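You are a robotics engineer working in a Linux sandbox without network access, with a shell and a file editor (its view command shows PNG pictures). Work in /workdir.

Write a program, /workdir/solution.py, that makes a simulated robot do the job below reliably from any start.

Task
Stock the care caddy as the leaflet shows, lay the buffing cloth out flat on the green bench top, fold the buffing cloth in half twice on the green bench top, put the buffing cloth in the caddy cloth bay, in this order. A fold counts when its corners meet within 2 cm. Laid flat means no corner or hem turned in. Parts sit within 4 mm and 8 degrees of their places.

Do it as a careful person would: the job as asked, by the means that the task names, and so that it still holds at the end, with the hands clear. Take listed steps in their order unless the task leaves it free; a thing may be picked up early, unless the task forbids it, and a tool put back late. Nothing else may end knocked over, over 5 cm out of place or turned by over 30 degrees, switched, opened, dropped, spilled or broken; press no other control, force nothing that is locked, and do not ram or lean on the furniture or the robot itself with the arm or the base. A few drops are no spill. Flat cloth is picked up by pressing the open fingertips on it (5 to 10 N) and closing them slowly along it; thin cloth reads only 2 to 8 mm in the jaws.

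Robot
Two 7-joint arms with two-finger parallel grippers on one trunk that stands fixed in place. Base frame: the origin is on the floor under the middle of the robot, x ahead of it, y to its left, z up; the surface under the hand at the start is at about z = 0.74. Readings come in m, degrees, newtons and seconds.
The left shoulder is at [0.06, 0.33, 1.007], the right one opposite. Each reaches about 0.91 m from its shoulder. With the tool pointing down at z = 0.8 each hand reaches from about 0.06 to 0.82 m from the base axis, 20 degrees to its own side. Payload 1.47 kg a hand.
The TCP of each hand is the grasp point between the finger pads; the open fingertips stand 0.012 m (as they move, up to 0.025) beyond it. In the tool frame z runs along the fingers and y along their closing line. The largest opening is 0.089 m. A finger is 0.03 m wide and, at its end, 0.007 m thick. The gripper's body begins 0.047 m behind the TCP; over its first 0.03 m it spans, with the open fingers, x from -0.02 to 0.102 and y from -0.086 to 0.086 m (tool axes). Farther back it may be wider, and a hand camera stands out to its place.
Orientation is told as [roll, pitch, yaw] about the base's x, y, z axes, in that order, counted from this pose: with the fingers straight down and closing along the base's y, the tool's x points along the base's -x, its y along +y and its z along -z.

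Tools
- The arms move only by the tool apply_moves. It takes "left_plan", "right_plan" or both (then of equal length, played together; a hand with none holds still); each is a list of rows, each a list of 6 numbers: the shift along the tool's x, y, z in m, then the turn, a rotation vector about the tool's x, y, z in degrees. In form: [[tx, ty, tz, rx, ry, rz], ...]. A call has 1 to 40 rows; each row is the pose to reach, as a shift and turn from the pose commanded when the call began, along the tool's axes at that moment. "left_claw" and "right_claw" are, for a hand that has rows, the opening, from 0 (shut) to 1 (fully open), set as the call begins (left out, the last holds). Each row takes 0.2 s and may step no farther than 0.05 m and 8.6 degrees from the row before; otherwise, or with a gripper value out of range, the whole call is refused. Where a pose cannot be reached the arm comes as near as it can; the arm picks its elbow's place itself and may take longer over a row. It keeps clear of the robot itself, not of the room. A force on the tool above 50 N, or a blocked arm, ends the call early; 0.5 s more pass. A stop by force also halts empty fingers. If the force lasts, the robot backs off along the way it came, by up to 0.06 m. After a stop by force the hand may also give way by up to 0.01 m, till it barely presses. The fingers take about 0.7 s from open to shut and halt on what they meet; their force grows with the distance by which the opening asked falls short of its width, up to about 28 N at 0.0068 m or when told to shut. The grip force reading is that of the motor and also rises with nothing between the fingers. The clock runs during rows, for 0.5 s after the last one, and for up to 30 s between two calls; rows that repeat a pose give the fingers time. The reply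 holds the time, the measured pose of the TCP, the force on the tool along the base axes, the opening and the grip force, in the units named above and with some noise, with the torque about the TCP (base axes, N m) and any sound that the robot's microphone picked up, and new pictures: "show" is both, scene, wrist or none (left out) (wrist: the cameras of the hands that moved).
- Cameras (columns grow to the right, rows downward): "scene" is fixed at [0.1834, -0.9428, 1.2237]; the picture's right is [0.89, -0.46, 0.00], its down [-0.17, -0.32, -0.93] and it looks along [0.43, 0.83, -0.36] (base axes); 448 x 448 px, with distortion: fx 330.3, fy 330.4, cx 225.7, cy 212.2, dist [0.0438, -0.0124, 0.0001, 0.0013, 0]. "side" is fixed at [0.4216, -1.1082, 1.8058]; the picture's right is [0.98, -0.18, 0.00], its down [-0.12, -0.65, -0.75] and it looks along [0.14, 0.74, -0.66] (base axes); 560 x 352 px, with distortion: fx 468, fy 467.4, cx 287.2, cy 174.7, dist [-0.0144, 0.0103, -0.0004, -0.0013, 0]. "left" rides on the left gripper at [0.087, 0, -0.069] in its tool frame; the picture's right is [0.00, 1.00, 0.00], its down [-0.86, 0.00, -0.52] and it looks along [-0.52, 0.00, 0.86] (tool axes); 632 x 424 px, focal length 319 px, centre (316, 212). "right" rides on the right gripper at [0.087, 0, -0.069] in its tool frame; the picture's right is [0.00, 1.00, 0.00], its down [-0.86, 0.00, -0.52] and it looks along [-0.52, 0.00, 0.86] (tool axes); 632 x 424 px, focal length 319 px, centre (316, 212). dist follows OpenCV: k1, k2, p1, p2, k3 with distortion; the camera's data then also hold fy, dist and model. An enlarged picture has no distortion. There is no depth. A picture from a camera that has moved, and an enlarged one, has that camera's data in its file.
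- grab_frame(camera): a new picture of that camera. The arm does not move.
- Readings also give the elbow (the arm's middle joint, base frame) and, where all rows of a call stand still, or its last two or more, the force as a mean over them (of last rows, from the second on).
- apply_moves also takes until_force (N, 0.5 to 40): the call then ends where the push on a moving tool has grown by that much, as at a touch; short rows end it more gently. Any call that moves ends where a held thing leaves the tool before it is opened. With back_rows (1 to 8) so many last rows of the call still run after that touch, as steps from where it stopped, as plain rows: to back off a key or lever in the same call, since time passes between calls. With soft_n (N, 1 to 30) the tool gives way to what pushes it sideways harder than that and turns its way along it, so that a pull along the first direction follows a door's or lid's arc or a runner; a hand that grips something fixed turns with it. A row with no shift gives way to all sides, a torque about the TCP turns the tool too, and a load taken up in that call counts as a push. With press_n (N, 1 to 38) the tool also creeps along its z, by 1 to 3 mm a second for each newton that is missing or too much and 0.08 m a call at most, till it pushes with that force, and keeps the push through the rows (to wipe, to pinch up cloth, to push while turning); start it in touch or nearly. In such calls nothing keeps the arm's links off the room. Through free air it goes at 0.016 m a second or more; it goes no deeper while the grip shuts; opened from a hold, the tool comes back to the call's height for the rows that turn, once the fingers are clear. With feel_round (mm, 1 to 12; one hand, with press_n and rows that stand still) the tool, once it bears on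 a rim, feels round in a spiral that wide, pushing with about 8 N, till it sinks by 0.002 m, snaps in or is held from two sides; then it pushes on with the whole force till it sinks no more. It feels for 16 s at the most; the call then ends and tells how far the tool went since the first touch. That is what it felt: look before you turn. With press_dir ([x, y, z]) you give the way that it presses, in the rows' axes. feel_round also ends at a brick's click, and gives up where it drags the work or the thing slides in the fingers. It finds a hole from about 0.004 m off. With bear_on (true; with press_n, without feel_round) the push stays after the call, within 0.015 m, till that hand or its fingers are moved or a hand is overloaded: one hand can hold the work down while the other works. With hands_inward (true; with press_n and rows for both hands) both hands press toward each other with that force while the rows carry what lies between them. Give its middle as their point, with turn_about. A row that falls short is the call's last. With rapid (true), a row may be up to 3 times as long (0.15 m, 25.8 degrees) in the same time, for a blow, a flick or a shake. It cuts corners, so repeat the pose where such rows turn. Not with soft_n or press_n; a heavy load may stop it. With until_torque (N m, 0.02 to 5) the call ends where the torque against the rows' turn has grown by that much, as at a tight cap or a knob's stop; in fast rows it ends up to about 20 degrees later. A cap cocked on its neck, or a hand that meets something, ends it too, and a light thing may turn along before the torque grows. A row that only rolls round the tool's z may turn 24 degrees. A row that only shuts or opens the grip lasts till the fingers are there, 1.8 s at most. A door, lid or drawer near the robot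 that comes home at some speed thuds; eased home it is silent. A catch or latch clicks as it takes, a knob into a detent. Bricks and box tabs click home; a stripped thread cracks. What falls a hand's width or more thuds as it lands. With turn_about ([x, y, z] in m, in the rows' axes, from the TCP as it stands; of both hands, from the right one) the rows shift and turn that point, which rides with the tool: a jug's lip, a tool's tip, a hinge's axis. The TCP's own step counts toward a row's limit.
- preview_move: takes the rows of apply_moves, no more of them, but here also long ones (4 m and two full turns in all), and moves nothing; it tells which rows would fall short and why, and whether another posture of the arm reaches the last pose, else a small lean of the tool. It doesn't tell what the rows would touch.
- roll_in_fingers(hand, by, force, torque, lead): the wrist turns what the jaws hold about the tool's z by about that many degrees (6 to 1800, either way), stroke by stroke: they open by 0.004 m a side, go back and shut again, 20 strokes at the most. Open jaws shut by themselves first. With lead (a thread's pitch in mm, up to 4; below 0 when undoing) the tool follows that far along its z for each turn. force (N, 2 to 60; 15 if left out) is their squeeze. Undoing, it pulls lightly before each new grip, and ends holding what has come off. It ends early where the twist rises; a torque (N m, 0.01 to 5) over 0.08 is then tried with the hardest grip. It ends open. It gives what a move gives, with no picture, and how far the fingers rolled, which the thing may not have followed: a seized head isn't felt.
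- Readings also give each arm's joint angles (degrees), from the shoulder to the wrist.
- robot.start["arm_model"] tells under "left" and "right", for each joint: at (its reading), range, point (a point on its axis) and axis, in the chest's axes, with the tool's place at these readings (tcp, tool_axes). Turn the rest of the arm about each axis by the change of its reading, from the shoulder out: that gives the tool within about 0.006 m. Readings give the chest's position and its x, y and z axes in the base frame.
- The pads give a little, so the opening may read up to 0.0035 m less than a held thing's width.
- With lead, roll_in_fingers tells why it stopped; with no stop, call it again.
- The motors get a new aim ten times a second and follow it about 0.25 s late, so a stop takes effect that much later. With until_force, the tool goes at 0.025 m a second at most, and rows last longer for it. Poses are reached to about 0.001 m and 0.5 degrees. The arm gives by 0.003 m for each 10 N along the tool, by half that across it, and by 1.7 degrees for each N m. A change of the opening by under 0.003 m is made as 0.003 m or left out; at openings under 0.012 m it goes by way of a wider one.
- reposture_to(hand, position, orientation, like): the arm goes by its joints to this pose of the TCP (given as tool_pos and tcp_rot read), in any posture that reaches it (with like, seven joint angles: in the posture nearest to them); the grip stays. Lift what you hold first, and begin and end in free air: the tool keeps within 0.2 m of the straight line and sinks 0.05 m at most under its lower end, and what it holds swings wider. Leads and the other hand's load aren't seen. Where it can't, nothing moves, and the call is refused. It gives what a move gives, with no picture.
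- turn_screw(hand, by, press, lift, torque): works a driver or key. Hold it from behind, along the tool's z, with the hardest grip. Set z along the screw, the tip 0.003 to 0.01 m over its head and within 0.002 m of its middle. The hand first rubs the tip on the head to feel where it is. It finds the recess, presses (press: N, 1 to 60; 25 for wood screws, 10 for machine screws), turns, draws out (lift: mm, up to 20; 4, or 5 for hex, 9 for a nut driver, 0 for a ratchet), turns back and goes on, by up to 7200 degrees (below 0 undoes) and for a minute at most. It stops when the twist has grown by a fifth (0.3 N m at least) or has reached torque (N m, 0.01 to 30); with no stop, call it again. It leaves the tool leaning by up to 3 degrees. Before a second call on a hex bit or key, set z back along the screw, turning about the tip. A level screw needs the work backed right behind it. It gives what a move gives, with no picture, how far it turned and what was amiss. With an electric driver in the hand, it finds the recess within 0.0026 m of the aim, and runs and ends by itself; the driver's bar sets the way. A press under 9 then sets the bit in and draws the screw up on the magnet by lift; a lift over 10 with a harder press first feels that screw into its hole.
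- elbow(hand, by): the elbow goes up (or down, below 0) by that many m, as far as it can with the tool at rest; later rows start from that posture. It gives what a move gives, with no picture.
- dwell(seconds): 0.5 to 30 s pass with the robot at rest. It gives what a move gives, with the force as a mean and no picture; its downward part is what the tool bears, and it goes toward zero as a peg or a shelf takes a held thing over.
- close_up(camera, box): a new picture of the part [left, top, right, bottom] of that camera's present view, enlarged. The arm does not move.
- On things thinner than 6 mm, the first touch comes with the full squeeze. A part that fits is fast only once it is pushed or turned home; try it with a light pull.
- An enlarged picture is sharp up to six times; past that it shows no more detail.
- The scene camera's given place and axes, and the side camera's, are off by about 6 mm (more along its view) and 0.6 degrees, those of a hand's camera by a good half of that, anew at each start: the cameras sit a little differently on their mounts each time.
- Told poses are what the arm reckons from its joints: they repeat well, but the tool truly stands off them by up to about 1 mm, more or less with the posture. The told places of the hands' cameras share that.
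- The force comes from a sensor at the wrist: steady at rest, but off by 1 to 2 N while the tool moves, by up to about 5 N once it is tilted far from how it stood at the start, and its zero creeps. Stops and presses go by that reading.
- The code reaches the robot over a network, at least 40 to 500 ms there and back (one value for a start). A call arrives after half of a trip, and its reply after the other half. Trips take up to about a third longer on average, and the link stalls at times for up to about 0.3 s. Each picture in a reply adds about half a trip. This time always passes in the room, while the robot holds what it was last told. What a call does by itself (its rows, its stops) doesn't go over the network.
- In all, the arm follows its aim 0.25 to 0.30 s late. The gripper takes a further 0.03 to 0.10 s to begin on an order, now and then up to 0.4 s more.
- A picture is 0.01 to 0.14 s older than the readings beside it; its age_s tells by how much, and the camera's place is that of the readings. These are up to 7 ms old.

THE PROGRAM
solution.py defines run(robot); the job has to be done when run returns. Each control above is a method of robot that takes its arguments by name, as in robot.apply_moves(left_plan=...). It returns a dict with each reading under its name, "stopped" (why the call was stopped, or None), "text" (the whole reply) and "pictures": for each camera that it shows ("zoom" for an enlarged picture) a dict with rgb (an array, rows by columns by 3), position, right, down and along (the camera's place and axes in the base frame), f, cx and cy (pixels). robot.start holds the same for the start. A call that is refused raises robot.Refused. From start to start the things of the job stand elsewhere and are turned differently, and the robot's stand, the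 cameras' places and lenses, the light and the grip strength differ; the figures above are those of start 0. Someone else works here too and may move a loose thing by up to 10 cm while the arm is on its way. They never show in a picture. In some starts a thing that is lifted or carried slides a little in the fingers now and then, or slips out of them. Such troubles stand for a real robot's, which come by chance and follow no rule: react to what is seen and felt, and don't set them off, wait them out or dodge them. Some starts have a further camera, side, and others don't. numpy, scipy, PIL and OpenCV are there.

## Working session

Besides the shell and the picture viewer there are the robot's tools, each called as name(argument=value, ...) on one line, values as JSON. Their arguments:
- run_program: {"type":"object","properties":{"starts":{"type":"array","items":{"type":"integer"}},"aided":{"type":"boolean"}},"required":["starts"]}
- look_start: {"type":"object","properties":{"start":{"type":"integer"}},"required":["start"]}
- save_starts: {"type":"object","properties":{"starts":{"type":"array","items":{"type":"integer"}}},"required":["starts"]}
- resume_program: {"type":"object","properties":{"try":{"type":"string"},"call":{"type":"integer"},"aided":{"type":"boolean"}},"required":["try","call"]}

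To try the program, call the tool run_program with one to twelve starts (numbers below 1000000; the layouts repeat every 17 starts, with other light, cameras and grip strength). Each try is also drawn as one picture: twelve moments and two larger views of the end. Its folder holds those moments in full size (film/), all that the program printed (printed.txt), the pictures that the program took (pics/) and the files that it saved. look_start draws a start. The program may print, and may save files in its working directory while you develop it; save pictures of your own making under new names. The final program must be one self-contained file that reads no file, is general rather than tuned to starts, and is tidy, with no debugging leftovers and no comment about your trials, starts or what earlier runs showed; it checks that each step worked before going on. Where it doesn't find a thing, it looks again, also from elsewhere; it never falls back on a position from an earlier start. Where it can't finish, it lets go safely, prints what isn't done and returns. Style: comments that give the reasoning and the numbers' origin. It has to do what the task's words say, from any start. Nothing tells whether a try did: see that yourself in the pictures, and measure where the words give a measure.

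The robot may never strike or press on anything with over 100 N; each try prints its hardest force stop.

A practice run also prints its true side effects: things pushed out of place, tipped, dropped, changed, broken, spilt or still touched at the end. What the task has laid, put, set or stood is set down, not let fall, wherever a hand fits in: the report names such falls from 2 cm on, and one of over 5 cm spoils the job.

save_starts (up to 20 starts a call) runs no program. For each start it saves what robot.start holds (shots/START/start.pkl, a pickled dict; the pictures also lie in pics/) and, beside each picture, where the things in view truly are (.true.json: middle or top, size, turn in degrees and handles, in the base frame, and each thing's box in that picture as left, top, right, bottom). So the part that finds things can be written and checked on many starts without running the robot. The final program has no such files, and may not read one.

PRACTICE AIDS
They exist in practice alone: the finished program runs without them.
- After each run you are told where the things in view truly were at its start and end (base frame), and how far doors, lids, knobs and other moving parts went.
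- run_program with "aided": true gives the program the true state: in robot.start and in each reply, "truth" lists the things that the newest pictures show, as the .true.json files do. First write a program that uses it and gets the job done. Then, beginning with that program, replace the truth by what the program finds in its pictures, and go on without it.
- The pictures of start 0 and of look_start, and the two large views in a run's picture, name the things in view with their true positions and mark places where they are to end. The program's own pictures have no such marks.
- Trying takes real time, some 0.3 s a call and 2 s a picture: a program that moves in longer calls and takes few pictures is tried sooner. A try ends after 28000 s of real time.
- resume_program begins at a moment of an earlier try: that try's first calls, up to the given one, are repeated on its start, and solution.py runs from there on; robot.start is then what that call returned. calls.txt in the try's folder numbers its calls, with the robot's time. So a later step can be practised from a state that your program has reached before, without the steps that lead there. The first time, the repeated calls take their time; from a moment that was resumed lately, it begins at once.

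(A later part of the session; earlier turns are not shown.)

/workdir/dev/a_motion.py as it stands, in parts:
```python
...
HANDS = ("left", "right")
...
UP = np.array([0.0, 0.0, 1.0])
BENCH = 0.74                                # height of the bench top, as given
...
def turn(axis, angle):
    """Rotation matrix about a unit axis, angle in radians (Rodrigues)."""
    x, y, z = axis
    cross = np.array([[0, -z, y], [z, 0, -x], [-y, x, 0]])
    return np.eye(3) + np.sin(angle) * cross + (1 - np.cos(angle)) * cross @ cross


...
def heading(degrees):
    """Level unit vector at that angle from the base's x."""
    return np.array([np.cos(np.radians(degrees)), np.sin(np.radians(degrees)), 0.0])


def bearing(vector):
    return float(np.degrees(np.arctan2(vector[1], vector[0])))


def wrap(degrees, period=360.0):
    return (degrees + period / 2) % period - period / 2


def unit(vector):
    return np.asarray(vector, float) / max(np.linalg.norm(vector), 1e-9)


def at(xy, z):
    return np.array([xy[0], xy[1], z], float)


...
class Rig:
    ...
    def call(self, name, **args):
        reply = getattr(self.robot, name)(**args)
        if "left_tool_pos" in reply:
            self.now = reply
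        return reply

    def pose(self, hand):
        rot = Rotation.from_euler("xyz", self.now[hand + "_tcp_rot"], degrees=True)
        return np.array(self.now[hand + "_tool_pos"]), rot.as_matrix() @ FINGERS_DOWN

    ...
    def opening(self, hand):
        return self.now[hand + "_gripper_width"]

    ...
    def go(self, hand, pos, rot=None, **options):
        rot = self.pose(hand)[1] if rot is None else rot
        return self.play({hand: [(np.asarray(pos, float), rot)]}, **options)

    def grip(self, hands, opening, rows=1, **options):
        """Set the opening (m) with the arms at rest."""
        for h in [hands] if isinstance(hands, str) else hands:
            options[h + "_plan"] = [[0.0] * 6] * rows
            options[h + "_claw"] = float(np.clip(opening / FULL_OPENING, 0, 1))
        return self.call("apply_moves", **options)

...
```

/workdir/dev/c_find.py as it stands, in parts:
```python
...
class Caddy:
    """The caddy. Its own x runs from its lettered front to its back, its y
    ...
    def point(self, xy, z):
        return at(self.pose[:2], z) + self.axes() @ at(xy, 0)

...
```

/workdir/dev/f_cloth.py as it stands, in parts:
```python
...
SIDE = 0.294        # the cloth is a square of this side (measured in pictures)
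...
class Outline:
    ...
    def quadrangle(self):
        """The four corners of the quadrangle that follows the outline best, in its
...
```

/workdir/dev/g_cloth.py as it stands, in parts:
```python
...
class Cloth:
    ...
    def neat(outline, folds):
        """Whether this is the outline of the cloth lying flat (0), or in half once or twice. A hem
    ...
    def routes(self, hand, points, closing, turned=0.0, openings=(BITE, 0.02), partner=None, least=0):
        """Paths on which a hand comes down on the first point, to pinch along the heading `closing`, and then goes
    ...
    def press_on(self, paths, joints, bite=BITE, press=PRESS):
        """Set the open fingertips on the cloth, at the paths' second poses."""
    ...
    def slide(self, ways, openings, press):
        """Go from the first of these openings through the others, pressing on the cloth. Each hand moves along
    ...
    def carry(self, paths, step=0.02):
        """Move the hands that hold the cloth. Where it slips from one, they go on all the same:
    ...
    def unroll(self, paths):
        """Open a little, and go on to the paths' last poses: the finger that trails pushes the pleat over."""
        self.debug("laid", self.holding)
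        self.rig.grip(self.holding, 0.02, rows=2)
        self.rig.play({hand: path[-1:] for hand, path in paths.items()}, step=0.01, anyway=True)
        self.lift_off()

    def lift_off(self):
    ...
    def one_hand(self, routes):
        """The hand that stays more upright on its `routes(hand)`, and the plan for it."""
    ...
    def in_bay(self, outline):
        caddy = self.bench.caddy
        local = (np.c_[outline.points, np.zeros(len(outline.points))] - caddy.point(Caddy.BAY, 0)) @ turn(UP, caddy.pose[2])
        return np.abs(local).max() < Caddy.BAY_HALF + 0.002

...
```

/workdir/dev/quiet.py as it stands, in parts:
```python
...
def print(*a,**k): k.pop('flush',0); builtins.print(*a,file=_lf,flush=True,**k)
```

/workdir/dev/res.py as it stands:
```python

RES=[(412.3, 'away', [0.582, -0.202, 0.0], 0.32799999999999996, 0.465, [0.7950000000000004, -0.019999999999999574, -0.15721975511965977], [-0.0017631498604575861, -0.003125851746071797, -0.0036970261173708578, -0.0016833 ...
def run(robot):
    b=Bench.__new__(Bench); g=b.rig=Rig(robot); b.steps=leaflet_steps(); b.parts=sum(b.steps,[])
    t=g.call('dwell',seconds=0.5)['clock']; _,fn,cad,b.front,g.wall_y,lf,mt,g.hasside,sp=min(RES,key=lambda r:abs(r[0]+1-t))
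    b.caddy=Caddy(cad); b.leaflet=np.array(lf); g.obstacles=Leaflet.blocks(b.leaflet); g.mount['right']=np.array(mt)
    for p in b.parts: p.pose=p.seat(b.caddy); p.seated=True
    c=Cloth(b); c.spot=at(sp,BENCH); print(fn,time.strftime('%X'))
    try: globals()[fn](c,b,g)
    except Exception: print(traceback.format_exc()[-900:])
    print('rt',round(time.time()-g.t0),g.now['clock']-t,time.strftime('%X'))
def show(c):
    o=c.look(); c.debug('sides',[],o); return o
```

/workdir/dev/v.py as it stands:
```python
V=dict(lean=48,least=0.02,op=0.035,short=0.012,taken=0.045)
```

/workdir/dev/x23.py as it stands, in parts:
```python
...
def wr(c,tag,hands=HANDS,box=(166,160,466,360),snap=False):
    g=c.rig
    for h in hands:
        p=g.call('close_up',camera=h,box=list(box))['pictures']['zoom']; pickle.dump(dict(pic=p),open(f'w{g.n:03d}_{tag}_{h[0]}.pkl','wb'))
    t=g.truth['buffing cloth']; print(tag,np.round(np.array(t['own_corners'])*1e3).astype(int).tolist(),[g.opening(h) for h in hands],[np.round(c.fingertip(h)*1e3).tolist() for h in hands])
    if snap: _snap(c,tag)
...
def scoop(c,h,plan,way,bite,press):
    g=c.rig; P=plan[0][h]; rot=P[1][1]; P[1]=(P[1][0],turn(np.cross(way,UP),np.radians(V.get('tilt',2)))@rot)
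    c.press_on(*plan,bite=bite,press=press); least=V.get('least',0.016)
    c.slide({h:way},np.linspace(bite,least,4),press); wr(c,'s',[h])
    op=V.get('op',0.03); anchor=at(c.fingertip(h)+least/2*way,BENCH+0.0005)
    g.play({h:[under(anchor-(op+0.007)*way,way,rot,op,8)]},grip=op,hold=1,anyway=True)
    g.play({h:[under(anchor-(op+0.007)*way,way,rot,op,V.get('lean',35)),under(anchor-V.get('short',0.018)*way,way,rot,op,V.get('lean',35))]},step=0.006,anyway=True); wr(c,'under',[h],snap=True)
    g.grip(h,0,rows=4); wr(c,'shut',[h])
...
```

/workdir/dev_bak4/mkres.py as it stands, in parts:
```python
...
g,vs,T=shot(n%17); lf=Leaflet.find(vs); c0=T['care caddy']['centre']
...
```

```bash
cd /workdir; cat > dev/x24.py <<'E'
exec_=None
def away2(c,b,g):
    taken=V.get('taken',0.04); bite=taken+0.008; print(V); side=V.get('side',180)
    c.folds=2; o=show(c); q=o.quadrangle()[0]; m=(q+np.roll(q,1,0))/2
    if side%90: m=q
    i=np.argmax((m-o.centre)@heading(side)); out=unit(np.cross(q[i]-q[i-1],UP)) if side%90==0 else unit(q[i]-q[i-2])
    half=SIDE/4*(1.414 if side%90 else 1); edge=m[i]+V.get('along',0)*np.cross(UP,out)
    s=at(edge-taken*out,BENCH); p=s+bite/2*out; T=b.caddy.point(Caddy.BAY,Caddy.BAY_FLOOR); held=V.get('held',0.03); L=2*half-held
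    way=np.degrees(b.caddy.pose[2])+side; w=heading(way); e=T+(half-held+0.005)*w+V.get('along',0)*np.cross(UP,w)
    pts=[p,at(s-0.02*out,BENCH+0.06),at(s-0.07*out,BENCH+L+0.065),at(e-(L+0.005)*w,BENCH+L+0.065),e-L*w+(L+0.015)*UP,e-0.035*w+0.05*UP,e+0.014*UP,e+V.get('on',0.02)*w+0.014*UP]
    h,plan=c.one_hand(lambda h:c.routes(h,pts,bearing(out),wrap(way-bearing(out)))); P=plan[0][h]
    if V.get('plain'):
        press=V.get('press',5); P[1]=(P[1][0],turn(np.cross(-out,UP),np.radians(2))@P[1][1])
        c.press_on(*plan,bite=bite,press=press); c.slide({h:-out},np.linspace(bite,0,5),press); g.grip(h,0,rows=4,press_n=press); wr(c,'shut',[h])
    else: scoop(c,h,plan,-out,bite,V.get('press',5))
    for i in range(2,8):
        c.carry({h:[P[i]]})
        if i in (3,7): wr(c,f'c{i}',[h]*(i==7),snap=i==3)
    c.unroll(plan[0]); c.spot=T; o=show(c); print(c.neat(o,2),c.in_bay(o))
E
cat > vv.sh <<'E'
#!/bin/sh
echo "V=dict($2)" > /workdir/dev/v.py; cd /workdir; ./mk.sh quiet.py r1.py c1.py res.py v.py $1 >/dev/null
E
python3 dev/mkres.py 060/2@255=away2; ./vv.sh "x23.py x24.py" "side=180"
```

```text
[(412.3, 'away2')]
```

resume_program(try="060_start2", call=255, aided=true)

```text
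start 2: the program ran to its end; ended at 468 s after 41 calls; force stops 0; side effects: none; picture: runs/064_start2/film.png
truly, at the start (base frame, m): guitar polish bottle middle [0.354, -0.129, 0.796], turned 0.0 degrees; lemon oil bottle middle [0.486, 0.029, 0.789], turned -49.0 degrees; fret paste tin middle [0.429, -0.204, 0.753], turned -172.0 degrees; string cleaner stick middle [0.405, -0.314, 0.78], turned -56.0 degrees; fret eraser middle [0.359, 0.0, 0.754], turned -66.0 degrees; dusting brush middle [0.546, 0.051, 0.79], turned -124.0 degrees; buffing cloth middle [0.515, 0.221, 0.758], its own corners [[0.478, 0.229, 0.741], [0.504, 0.122, 0.741], [0.451, 0.195, 0.745], [0.596, 0.329, 0.741]], 23% lying open; green bench top top [0.727, 0.035, 0.74], turned 90.0 degrees; caddy cloth bay top [0.582, -0.136, 0.746], turned 90.0 degrees; care caddy middle [0.582, -0.202, 0.757], turned -90.0 degrees
truly, at the end (base frame, m): guitar polish bottle middle [0.648, -0.329, 0.804], turned 0.0 degrees; lemon oil bottle middle [0.648, -0.261, 0.797], turned 10.0 degrees; fret paste tin middle [0.581, -0.33, 0.775], turned -13.0 degrees; string cleaner stick middle [0.586, -0.261, 0.788], turned 34.0 degrees; fret eraser middle [0.516, -0.329, 0.774], turned -90.0 degrees; dusting brush middle [0.523, -0.26, 0.798], turned -84.0 degrees; buffing cloth middle [0.581, -0.152, 0.752], its own corners [[0.658, -0.087, 0.748], [0.655, -0.093, 0.751], [0.653, -0.098, 0.747], [0.659, -0.096, 0.748]], 25% lying open; green bench top top [0.727, 0.035, 0.74], turned 90.0 degrees; caddy cloth bay top [0.582, -0.136, 0.746], turned 90.0 degrees; care caddy middle [0.582, -0.202, 0.757], turned -90.0 degrees
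```

```bash
cd /workdir; ./vv.sh "x23.py x24.py" "side=225,plain=1,taken=0.042,held=0.035,on=0.01"
```

```text
(no output)
```

resume_program(try="060_start2", call=255, aided=true)

```text
start 2: the program ran to its end; ended at 454 s after 31 calls; force stops 0; side effects: none; picture: runs/065_start2/film.png
truly, at the start (base frame, m): guitar polish bottle middle [0.354, -0.129, 0.796], turned 0.0 degrees; lemon oil bottle middle [0.486, 0.029, 0.789], turned -49.0 degrees; fret paste tin middle [0.429, -0.204, 0.753], turned -172.0 degrees; string cleaner stick middle [0.405, -0.314, 0.78], turned -56.0 degrees; fret eraser middle [0.359, 0.0, 0.754], turned -66.0 degrees; dusting brush middle [0.546, 0.051, 0.79], turned -124.0 degrees; buffing cloth middle [0.515, 0.221, 0.758], its own corners [[0.478, 0.229, 0.741], [0.504, 0.122, 0.741], [0.451, 0.195, 0.745], [0.596, 0.329, 0.741]], 23% lying open; green bench top top [0.727, 0.035, 0.74], turned 90.0 degrees; caddy cloth bay top [0.582, -0.136, 0.746], turned 90.0 degrees; care caddy middle [0.582, -0.202, 0.757], turned -90.0 degrees
truly, at the end (base frame, m): guitar polish bottle middle [0.648, -0.329, 0.804], turned 0.0 degrees; lemon oil bottle middle [0.648, -0.261, 0.797], turned 10.0 degrees; fret paste tin middle [0.581, -0.33, 0.775], turned -13.0 degrees; string cleaner stick middle [0.586, -0.261, 0.788], turned 34.0 degrees; fret eraser middle [0.516, -0.329, 0.774], turned -90.0 degrees; dusting brush middle [0.523, -0.26, 0.798], turned -84.0 degrees; buffing cloth middle [0.577, -0.15, 0.754], its own corners [[0.641, -0.071, 0.749], [0.645, -0.083, 0.751], [0.641, -0.095, 0.747], [0.644, -0.079, 0.748]], 24% lying open; green bench top top [0.727, 0.035, 0.74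], turned 90.0 degrees; caddy cloth bay top [0.582, -0.136, 0.746], turned 90.0 degrees; care caddy middle [0.582, -0.202, 0.757], turned -90.0 degrees
```

```bash
cd /workdir; S=330x240 python3 dev/rows.py 064 065
```

```text
064 {'side': 180}
#5 t=416 LOOK folds=2 open=0.26 whole=True sides [148, 147, 151, 156] stray 7 mid [588, 252] truth [[659, 327, 746], [654, 319, 747], [658, 319, 741], [661, 321, 745]] 0.27 0.76 apart 9
s [[657, 329, 745], [657, 319, 747], [656, 321, 741], [659, 323, 744]] [0.0163] [[547.0, 251.0, 743.0]]
under [[670, 328, 745], [670, 318, 747], [669, 320, 741], [672, 321, 744]] [0.0304] [[555.0, 252.0, 752.0]]
shut [[671, 328, 745], [671, 318, 747], [670, 320, 741], [673, 322, 744]] [0.0108] [[554.0, 252.0, 751.0]]
c3 [[632, 322, 795], [637, 308, 794], [606, 318, 789], [623, 321, 794]] [] []
c7 [[659, -87, 748], [662, -97, 749], [653, -98, 747], [658, -95, 748]] [0.0036] [[534.0, -137.0, 761.0]]
#31 t=454 laid l[534, -137, 761] yaw270 ln0 sw-34 F[0.3, 0.3, 1.6] w3.6
#41 t=467 LOOK folds=2 open=0.24 whole=True sides [148, 134, 148, 150] stray 12 mid [581, -147] truth [[658, -87, 748], [655, -93, 751], [653, -98, 747], [659, -96, 748]] 0.25 0.772 apart 12
True True

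065 {'side': 225, 'plain': 1, 'taken': 0.042, 'held': 0.035, 'on': 0.01}
#5 t=416 LOOK folds=2 open=0.26 whole=True sides [148, 147, 151, 156] stray 7 mid [589, 251] truth [[659, 327, 746], [654, 319, 747], [658, 319, 741], [661, 321, 745]] 0.27 0.76 apart 9
shut [[658, 330, 745], [655, 322, 746], [657, 322, 741], [660, 323, 744]] [0.0048] [[545.0, 210.0, 744.0]]
c3 [[595, 262, 812], [598, 256, 823], [591, 240, 809], [598, 254, 808]] [] []
c7 [[641, -71, 749], [645, -84, 751], [641, -95, 747], [644, -79, 748]] [0.0048] [[531.0, -189.0, 761.0]]
#24 t=446 laid r[531, -189, 761] yaw135 ln0 sw3 F[0.2, -0.4, 1.9] w4.8
#31 t=453 LOOK folds=2 open=0.23 whole=True sides [147, 146, 144, 132] stray 14 mid [575, -143] truth [[641, -71, 749], [645, -83, 751], [641, -95, 747], [644, -79, 748]] 0.24 0.776 apart 24
False True
```

View /workdir/v/a.png

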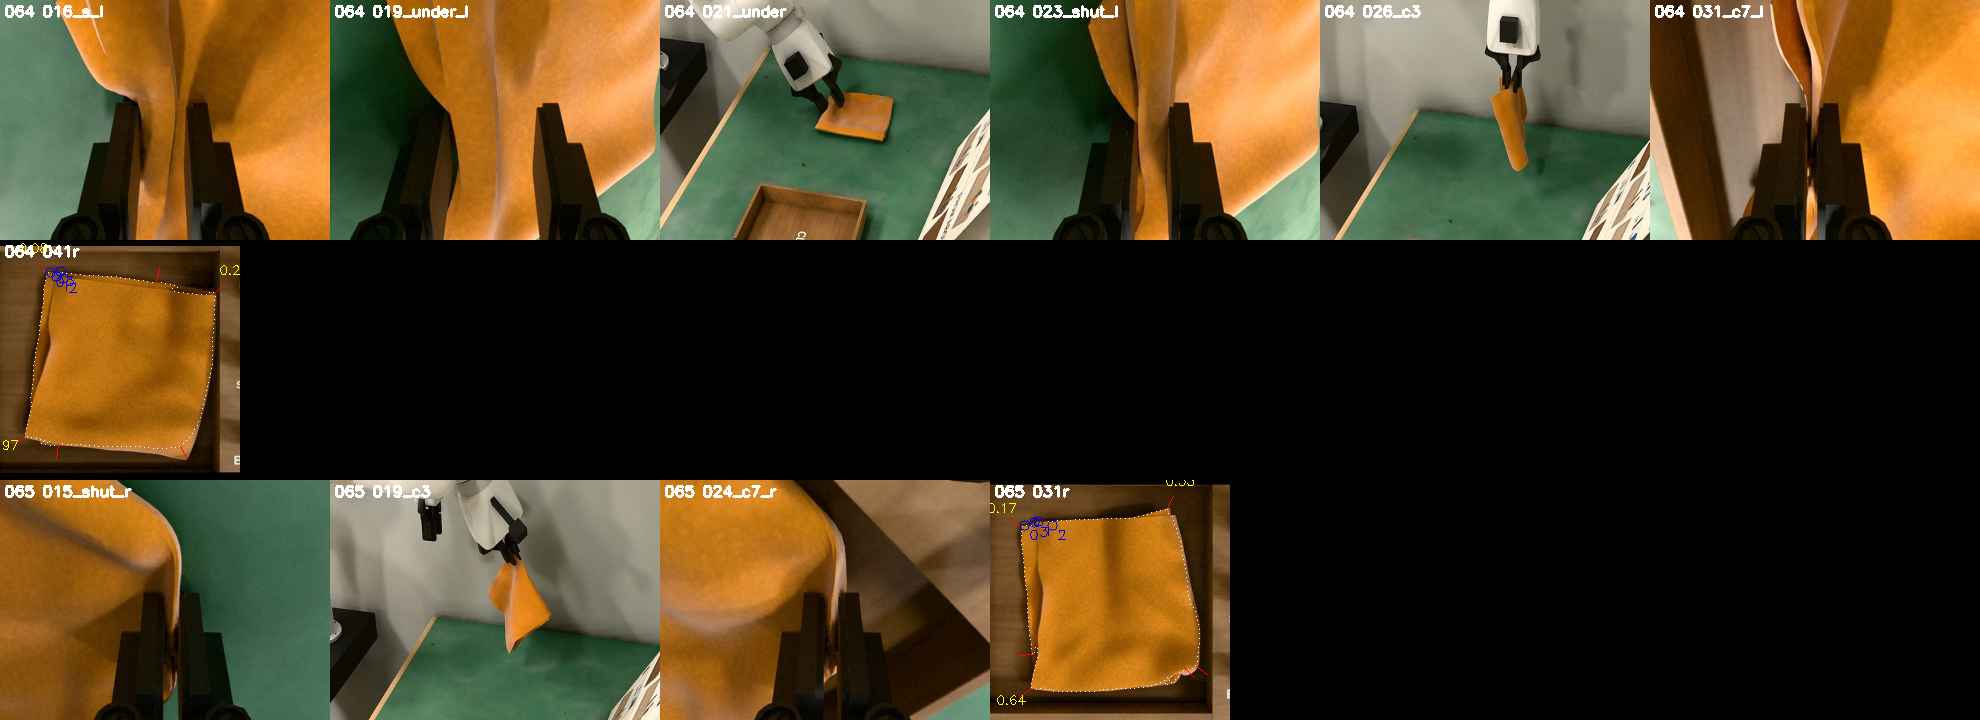

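```bash
cd /workdir; cat >> dev/x24.py <<'E'
def tries(c,b,g):
    c.folds=1; o=show(c); print(V)
    q=o.quadrangle()[0]; m=(q+np.roll(q,1,0))/2
    ends=sorted(max(m[0::2],m[1::2],key=lambda e:np.linalg.norm(e[0]-e[1])),key=lambda p:p[1])
    for k,(end,along,taken,skew,tilt) in enumerate(V['tries']):
        hem,target=ends[end],ends[1-end]; w0=unit(target-hem); way=heading(bearing(w0)+skew); bite=taken+0.008+0.015*abs(np.tan(np.radians(skew))); press=5
        start=at(hem+along*np.cross(UP,w0)+taken*way,BENCH)
        h,plan=c.one_hand(lambda hand:c.routes(hand,[start-bite/2*way,start+0.03*UP],bearing(way)) if hand==HANDS[1-end] else []); P=plan[0][h]
        P[1]=(P[1][0],turn(np.cross(way,UP),np.radians(tilt))@P[1][1])
        c.press_on(*plan,bite=bite,press=press)
        c.slide({h:way},np.linspace(bite,0,5),press); g.grip(h,0,rows=4,press_n=press); w1=g.opening(h)
        g.go(h,g.pose(h)[0]+0.012*UP+0.005*way,step=0.006,anyway=True); w2=g.opening(h)
        p=g.call('close_up',camera=h,box=[166,160,466,360])['pictures']['zoom']; pickle.dump(dict(pic=p),open(f'w{g.n:03d}_{k}_{w1*1e3:.1f}_{w2*1e3:.1f}.pkl','wb'))
        g.go(h,g.pose(h)[0]-0.012*UP-0.005*way,step=0.006,anyway=True)
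        c.slide({h:-way},np.linspace(0.012,bite+0.012,4),3); c.lift_off()
        print((end,along,taken,skew,tilt),w1,w2)
    show(c)
E
./vv.sh "x23.py x24.py" "side=180,plain=1,taken=0.03,held=0.025"
```

```text
(no output)
```

resume_program(try="060_start2", call=255, aided=true)

```text
start 2: the program ran to its end; ended at 417 s after 5 calls; force stops 0; side effects: none; picture: runs/066_start2/film.png
truly, at the start (base frame, m): guitar polish bottle middle [0.354, -0.129, 0.796], turned 0.0 degrees; lemon oil bottle middle [0.486, 0.029, 0.789], turned -49.0 degrees; fret paste tin middle [0.429, -0.204, 0.753], turned -172.0 degrees; string cleaner stick middle [0.405, -0.314, 0.78], turned -56.0 degrees; fret eraser middle [0.359, 0.0, 0.754], turned -66.0 degrees; dusting brush middle [0.546, 0.051, 0.79], turned -124.0 degrees; buffing cloth middle [0.515, 0.221, 0.758], its own corners [[0.478, 0.229, 0.741], [0.504, 0.122, 0.741], [0.451, 0.195, 0.745], [0.596, 0.329, 0.741]], 23% lying open; green bench top top [0.727, 0.035, 0.74], turned 90.0 degrees; caddy cloth bay top [0.582, -0.136, 0.746], turned 90.0 degrees; care caddy middle [0.582, -0.202, 0.757], turned -90.0 degrees
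truly, at the end (base frame, m): guitar polish bottle middle [0.648, -0.329, 0.804], turned 0.0 degrees; lemon oil bottle middle [0.648, -0.261, 0.797], turned 10.0 degrees; fret paste tin middle [0.581, -0.33, 0.775], turned -13.0 degrees; string cleaner stick middle [0.586, -0.261, 0.788], turned 34.0 degrees; fret eraser middle [0.516, -0.329, 0.774], turned -90.0 degrees; dusting brush middle [0.523, -0.26, 0.798], turned -84.0 degrees; buffing cloth middle [0.591, 0.251, 0.745], its own corners [[0.659, 0.327, 0.746], [0.654, 0.319, 0.747], [0.658, 0.319, 0.741], [0.661, 0.321, 0.745]], 27% lying open; green bench top top [0.727, 0.035, 0.74], turned 90.0 degrees; caddy cloth bay top [0.582, -0.136, 0.746], turned 90.0 degrees
```

```bash
cd /workdir; python3 dev/mkres.py 054/2@211=tries; ./vv.sh "x23.py x24.py" "tries=[(0,0.045,0.028,30,2),(0,-0.045,0.028,-30,2),(0,0,0.022,0,2),(1,0.045,0.035,30,2),(1,-0.045,0.045,0,2),(1,0,0.022,30,2)]"
```

```text
[(349.7, 'tries')]
```

resume_program(try="054_start2", call=211, aided=true)

```text
start 2: the program ran to its end; ended at 493 s after 116 calls; force stops 0; side effects: none; picture: runs/067_start2/film.png
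truly, at the start (base frame, m): guitar polish bottle middle [0.354, -0.129, 0.796], turned 0.0 degrees; lemon oil bottle middle [0.486, 0.029, 0.789], turned -49.0 degrees; fret paste tin middle [0.429, -0.204, 0.753], turned -172.0 degrees; string cleaner stick middle [0.405, -0.314, 0.78], turned -56.0 degrees; fret eraser middle [0.359, 0.0, 0.754], turned -66.0 degrees; dusting brush middle [0.546, 0.051, 0.79], turned -124.0 degrees; buffing cloth middle [0.515, 0.221, 0.758], its own corners [[0.478, 0.229, 0.741], [0.504, 0.122, 0.741], [0.451, 0.195, 0.745], [0.596, 0.329, 0.741]], 23% lying open; green bench top top [0.727, 0.035, 0.74], turned 90.0 degrees; caddy cloth bay top [0.582, -0.136, 0.746], turned 90.0 degrees; care caddy middle [0.582, -0.202, 0.757], turned -90.0 degrees
truly, at the end (base frame, m): guitar polish bottle middle [0.648, -0.329, 0.804], turned 0.0 degrees; lemon oil bottle middle [0.648, -0.261, 0.797], turned 10.0 degrees; fret paste tin middle [0.581, -0.33, 0.775], turned -13.0 degrees; string cleaner stick middle [0.586, -0.261, 0.788], turned 34.0 degrees; fret eraser middle [0.516, -0.329, 0.774], turned -90.0 degrees; dusting brush middle [0.523, -0.26, 0.798], turned -84.0 degrees; buffing cloth middle [0.587, 0.16, 0.744], its own corners [[0.69, 0.047, 0.748], [0.684, 0.028, 0.749], [0.616, 0.303, 0.742], [0.605, 0.318, 0.753]], 49% lying open; green bench top top [0.727, 0.035, 0.74], turned 90.0 degrees; caddy cloth bay top [0.582, -0.136, 0.746], turned 90.0 degrees
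```

```bash
cd /workdir; S=280x210 python3 dev/rows.py 066 067
```

```text
066 {'side': 180, 'plain': 1, 'taken': 0.03, 'held': 0.025}
#5 t=416 LOOK folds=2 open=0.26 whole=True sides [148, 147, 151, 156] stray 7 mid [589, 252] truth [[659, 327, 746], [654, 319, 747], [658, 319, 741], [661, 321, 745]] 0.27 0.76 apart 9
Traceback (most recent call last):
  File "solution.py", line 2480, in run
    try: globals()[fn](c,b,g)
         ~~~~~~~~~~~~~^^^^^^^
  File "solution.py", line 2551, in away2
    h,plan=c.one_hand(lambda h:c.routes(h,pts,bearing(out),wrap(way-bearing(out)))); P=plan[0][h]
           ~~~~~~~~~~^^^^^^^^^^^^^^^^^^^^^^^^^^^^^^^^^^^^^^^^^^^^^^^^^^^^^^^^^^^^^^
  File "solution.py", line 2297, in one_hand
    raise Failed("neither hand has a clear way")
<run_path>.Failed: neither hand has a clear way


067 #4 t=352 LOOK folds=1 open=0.51 whole=True sides [149, 292, 149, 297] stray 8 mid [593, 165] truth [[665, 19, 745], [664, 15, 742], [660, 310, 742], [662, 310, 749]] 0.51 0.752 apart 7
{'tries': [(0, 0.045, 0.028, 30, 2), (0, -0.045, 0.028, -30, 2), (0, 0, 0.022, 0, 2), (1, 0.045, 0.035, 30, 2), (1, -0.045, 0.045, 0, 2), (1, 0, 0.022, 30, 2)]}
(0, 0.045, 0.028, 30, 2) 0.0029 0.0029
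(0, -0.045, 0.028, -30, 2) 0.0032 0.0032
(0, 0, 0.022, 0, 2) 0.006 0.0019
(1, 0.045, 0.035, 30, 2) 0.0 0.0
(1, -0.045, 0.045, 0, 2) 0.0036 0.0036
(1, 0, 0.022, 30, 2) 0.0029 0.0029
#116 t=493 LOOK folds=1 open=0.49 whole=True sides [147, 296, 147, 298] stray 12 mid [586, 158] truth [[690, 47, 748], [684, 28, 749], [616, 303, 742], [605, 318, 753]] 0.49 0.761 apart 22
```

View /workdir/v/a.png

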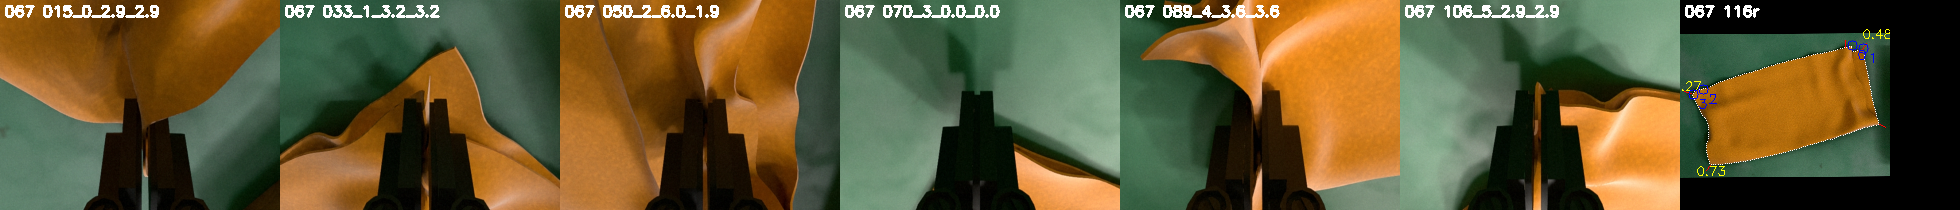

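```bash
cd /workdir; for r in 055 056 057 058 059 060; do echo == $r; grep -v "^rt" runs/${r}_*/log.txt | sed -E 's/\[\[[0-9]{3}, [^]]*\], \[[^]]*\], \[[^]]*\], \[[^]]*\]\]//' | cut -c1-150 | head -12; done; S=280x210 python3 dev/rows.py 059 060 >/dev/null
```

```text
== 055
rest 03:03:45
#4 t=352 LOOK folds=1 open=0.51 whole=True sides [149, 293, 149, 297] stray 7 mid [593, 165] truth  0.51 0.752
#5 t=356 fold [-90, 1]
#15 t=373 shut l[596, 165, 742] yaw182 ln1 sw-30 F[-0.2, 1.6, 9.4] w9.2
#17 t=378 laid l[579, 77, 748] yaw180 ln0 sw-30 F[-0.2, 0.3, 1.3] w8.4
#33 t=395 LOOK folds=2 open=0.25 whole=True sides [152, 132, 150, 151] stray 4 mid [581, 106] truth  0.25 0.769
#33 t=395 wipe [569, 78, -91]
#48 t=414 LOOK folds=2 open=0.24 whole=True sides [156, 133, 145, 150] stray 5 mid [580, 89] truth  0.25 0.765
== 056
two 03:06:40
#4 t=352 LOOK folds=1 open=0.51 whole=True sides [149, 292, 149, 297] stray 8 mid [593, 165] truth  0.51 0.752 apart 7
#5 t=356 fold [-90, 1]
#15 t=372 shut l[596, 173, 743] yaw181 ln1 sw-32 F[-1.9, 1.2, 12.1] w10.0
#18 t=378 laid l[579, 78, 748] yaw180 ln0 sw-32 F[0.0, 0.3, 1.6] w10.0
#30 t=394 LOOK folds=2 open=0.27 whole=True sides [156, 147, 151, 165] stray 21 mid [581, 112] truth  0.28 0.761 apart 39
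#30 t=394 away [0]
#38 t=413 shut r[583, 80, 745] yaw182 ln0 sw1 F[-0.4, 0.0, 9.8] w7.9
#40 t=417 laid r[583, -163, 758] yaw180 ln0 sw2 F[0.6, 3.0, 8.8] w7.2
#51 t=431 LOOK folds=2 open=0.15 whole=True sides [147, 98, 148, 78] stray 34 mid [583, -124] truth  0.18 0.792 apart 26
== 057
two 03:09:29
#4 t=352 LOOK folds=1 open=0.51 whole=True sides [149, 292, 149, 297] stray 8 mid [593, 165] truth  0.51 0.752 apart 7
#5 t=356 fold [-90, 1]
#15 t=373 shut l[614, 173, 742] yaw182 ln0 sw-29 F[-0.8, 1.9, 10.7] w10.8
#16 t=378 laid l[579, 77, 748] yaw180 ln0 sw-28 F[0.0, 0.2, 0.7] w10.8
#30 t=395 LOOK folds=2 open=0.24 whole=True sides [269, 122, 147, 163] stray 69 mid [580, 132] truth  0.26 0.793 apart 223
#30 t=395 away [0]
#38 t=410 shut r[585, 83, 747] yaw172 ln1 sw2 F[-0.1, 1.8, 9.9] w7.9
   ! 39 stopped in row 15 (right hand): the force on the tool passed its limit at 50 N (the readings are from after the stop); the commanded pose is n
Traceback (most recent call last):
  File "solution.py", line 2480, in run
    try: globals()[fn](c,b,g)
== 058
fold2 03:14:06
#4 t=352 LOOK folds=1 open=0.51 whole=True sides [149, 292, 149, 297] stray 8 mid [593, 165]
{}
Traceback (most recent call last):
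  File "solution.py", line 2480, in run
    try: globals()[fn](c,b,g)
         ~~~~~~~~~~~~~^^^^^^^
  File "solution.py", line 2501, in fold2
    c.press_on(*plan,bite=bite,press=press); wr(c,'p',[h])
                                             ~~^^^^^^^^^^^
  File "solution.py", line 2491, in wr
    t=g.truth['buffing cloth']; print(tag,np.round(np.array(t['own_corners'])*1e3).astype(int).tolist(),[g.opening(h) for h in hands],[np.round(c.fing
== 059
fold2 03:14:53
#4 t=352 LOOK folds=1 open=0.51 whole=True sides [149, 292, 149, 297] stray 8 mid [593, 165] truth  0.51 0.752 apart 7
{}
p  [0.0428] [[597.0, 29.0, 741.0]]
shut  [0.0108] [[597.0, 50.0, 742.0]]
re  [0.01] [[597.0, 51.0, 742.0]]
re  [0.0096] [[598.0, 53.0, 742.0]]
twist  [0.0096] [[598.0, 53.0, 742.0]]
lean  [0.0092] [[599.0, 54.0, 747.0]]
c  [0.0092] [[594.0, 130.0, 817.0]]
#37 t=402 laid l[590, 276, 751] yaw182 ln0 sw-23 F[-0.1, -0.1, 0.2] w9.2
#48 t=417 LOOK folds=2 open=0.31 whole=True sides [147, 144, 163, 210] stray 11 mid [592, 236] truth  0.32 0.774 apart 193
== 060
fold2 03:16:48
#4 t=352 LOOK folds=1 open=0.51 whole=True sides [149, 292, 149, 297] stray 8 mid [593, 165] truth  0.51 0.752 apart 7
{'take2': (0.028, 0.036), 'tilt': 2}
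p  [0.0355] [[598.0, 27.0, 741.0]]
shut  [0.01] [[598.0, 45.0, 742.0]]
re  [0.01] [[598.0, 46.0, 742.0]]
re  [0.01] [[598.0, 46.0, 742.0]]
twist  [0.0043] [[598.0, 46.0, 742.0]]
c  [0.004] [[592.0, 130.0, 823.0]]
#33 t=397 laid l[592, 283, 754] yaw182 ln0 sw-24 F[-0.1, 0.6, 3.2] w4.0
#44 t=412 LOOK folds=2 open=0.26 whole=True sides [148, 147, 151, 156] stray 6 mid [588, 251] truth  0.27 0.76 apart 9
```

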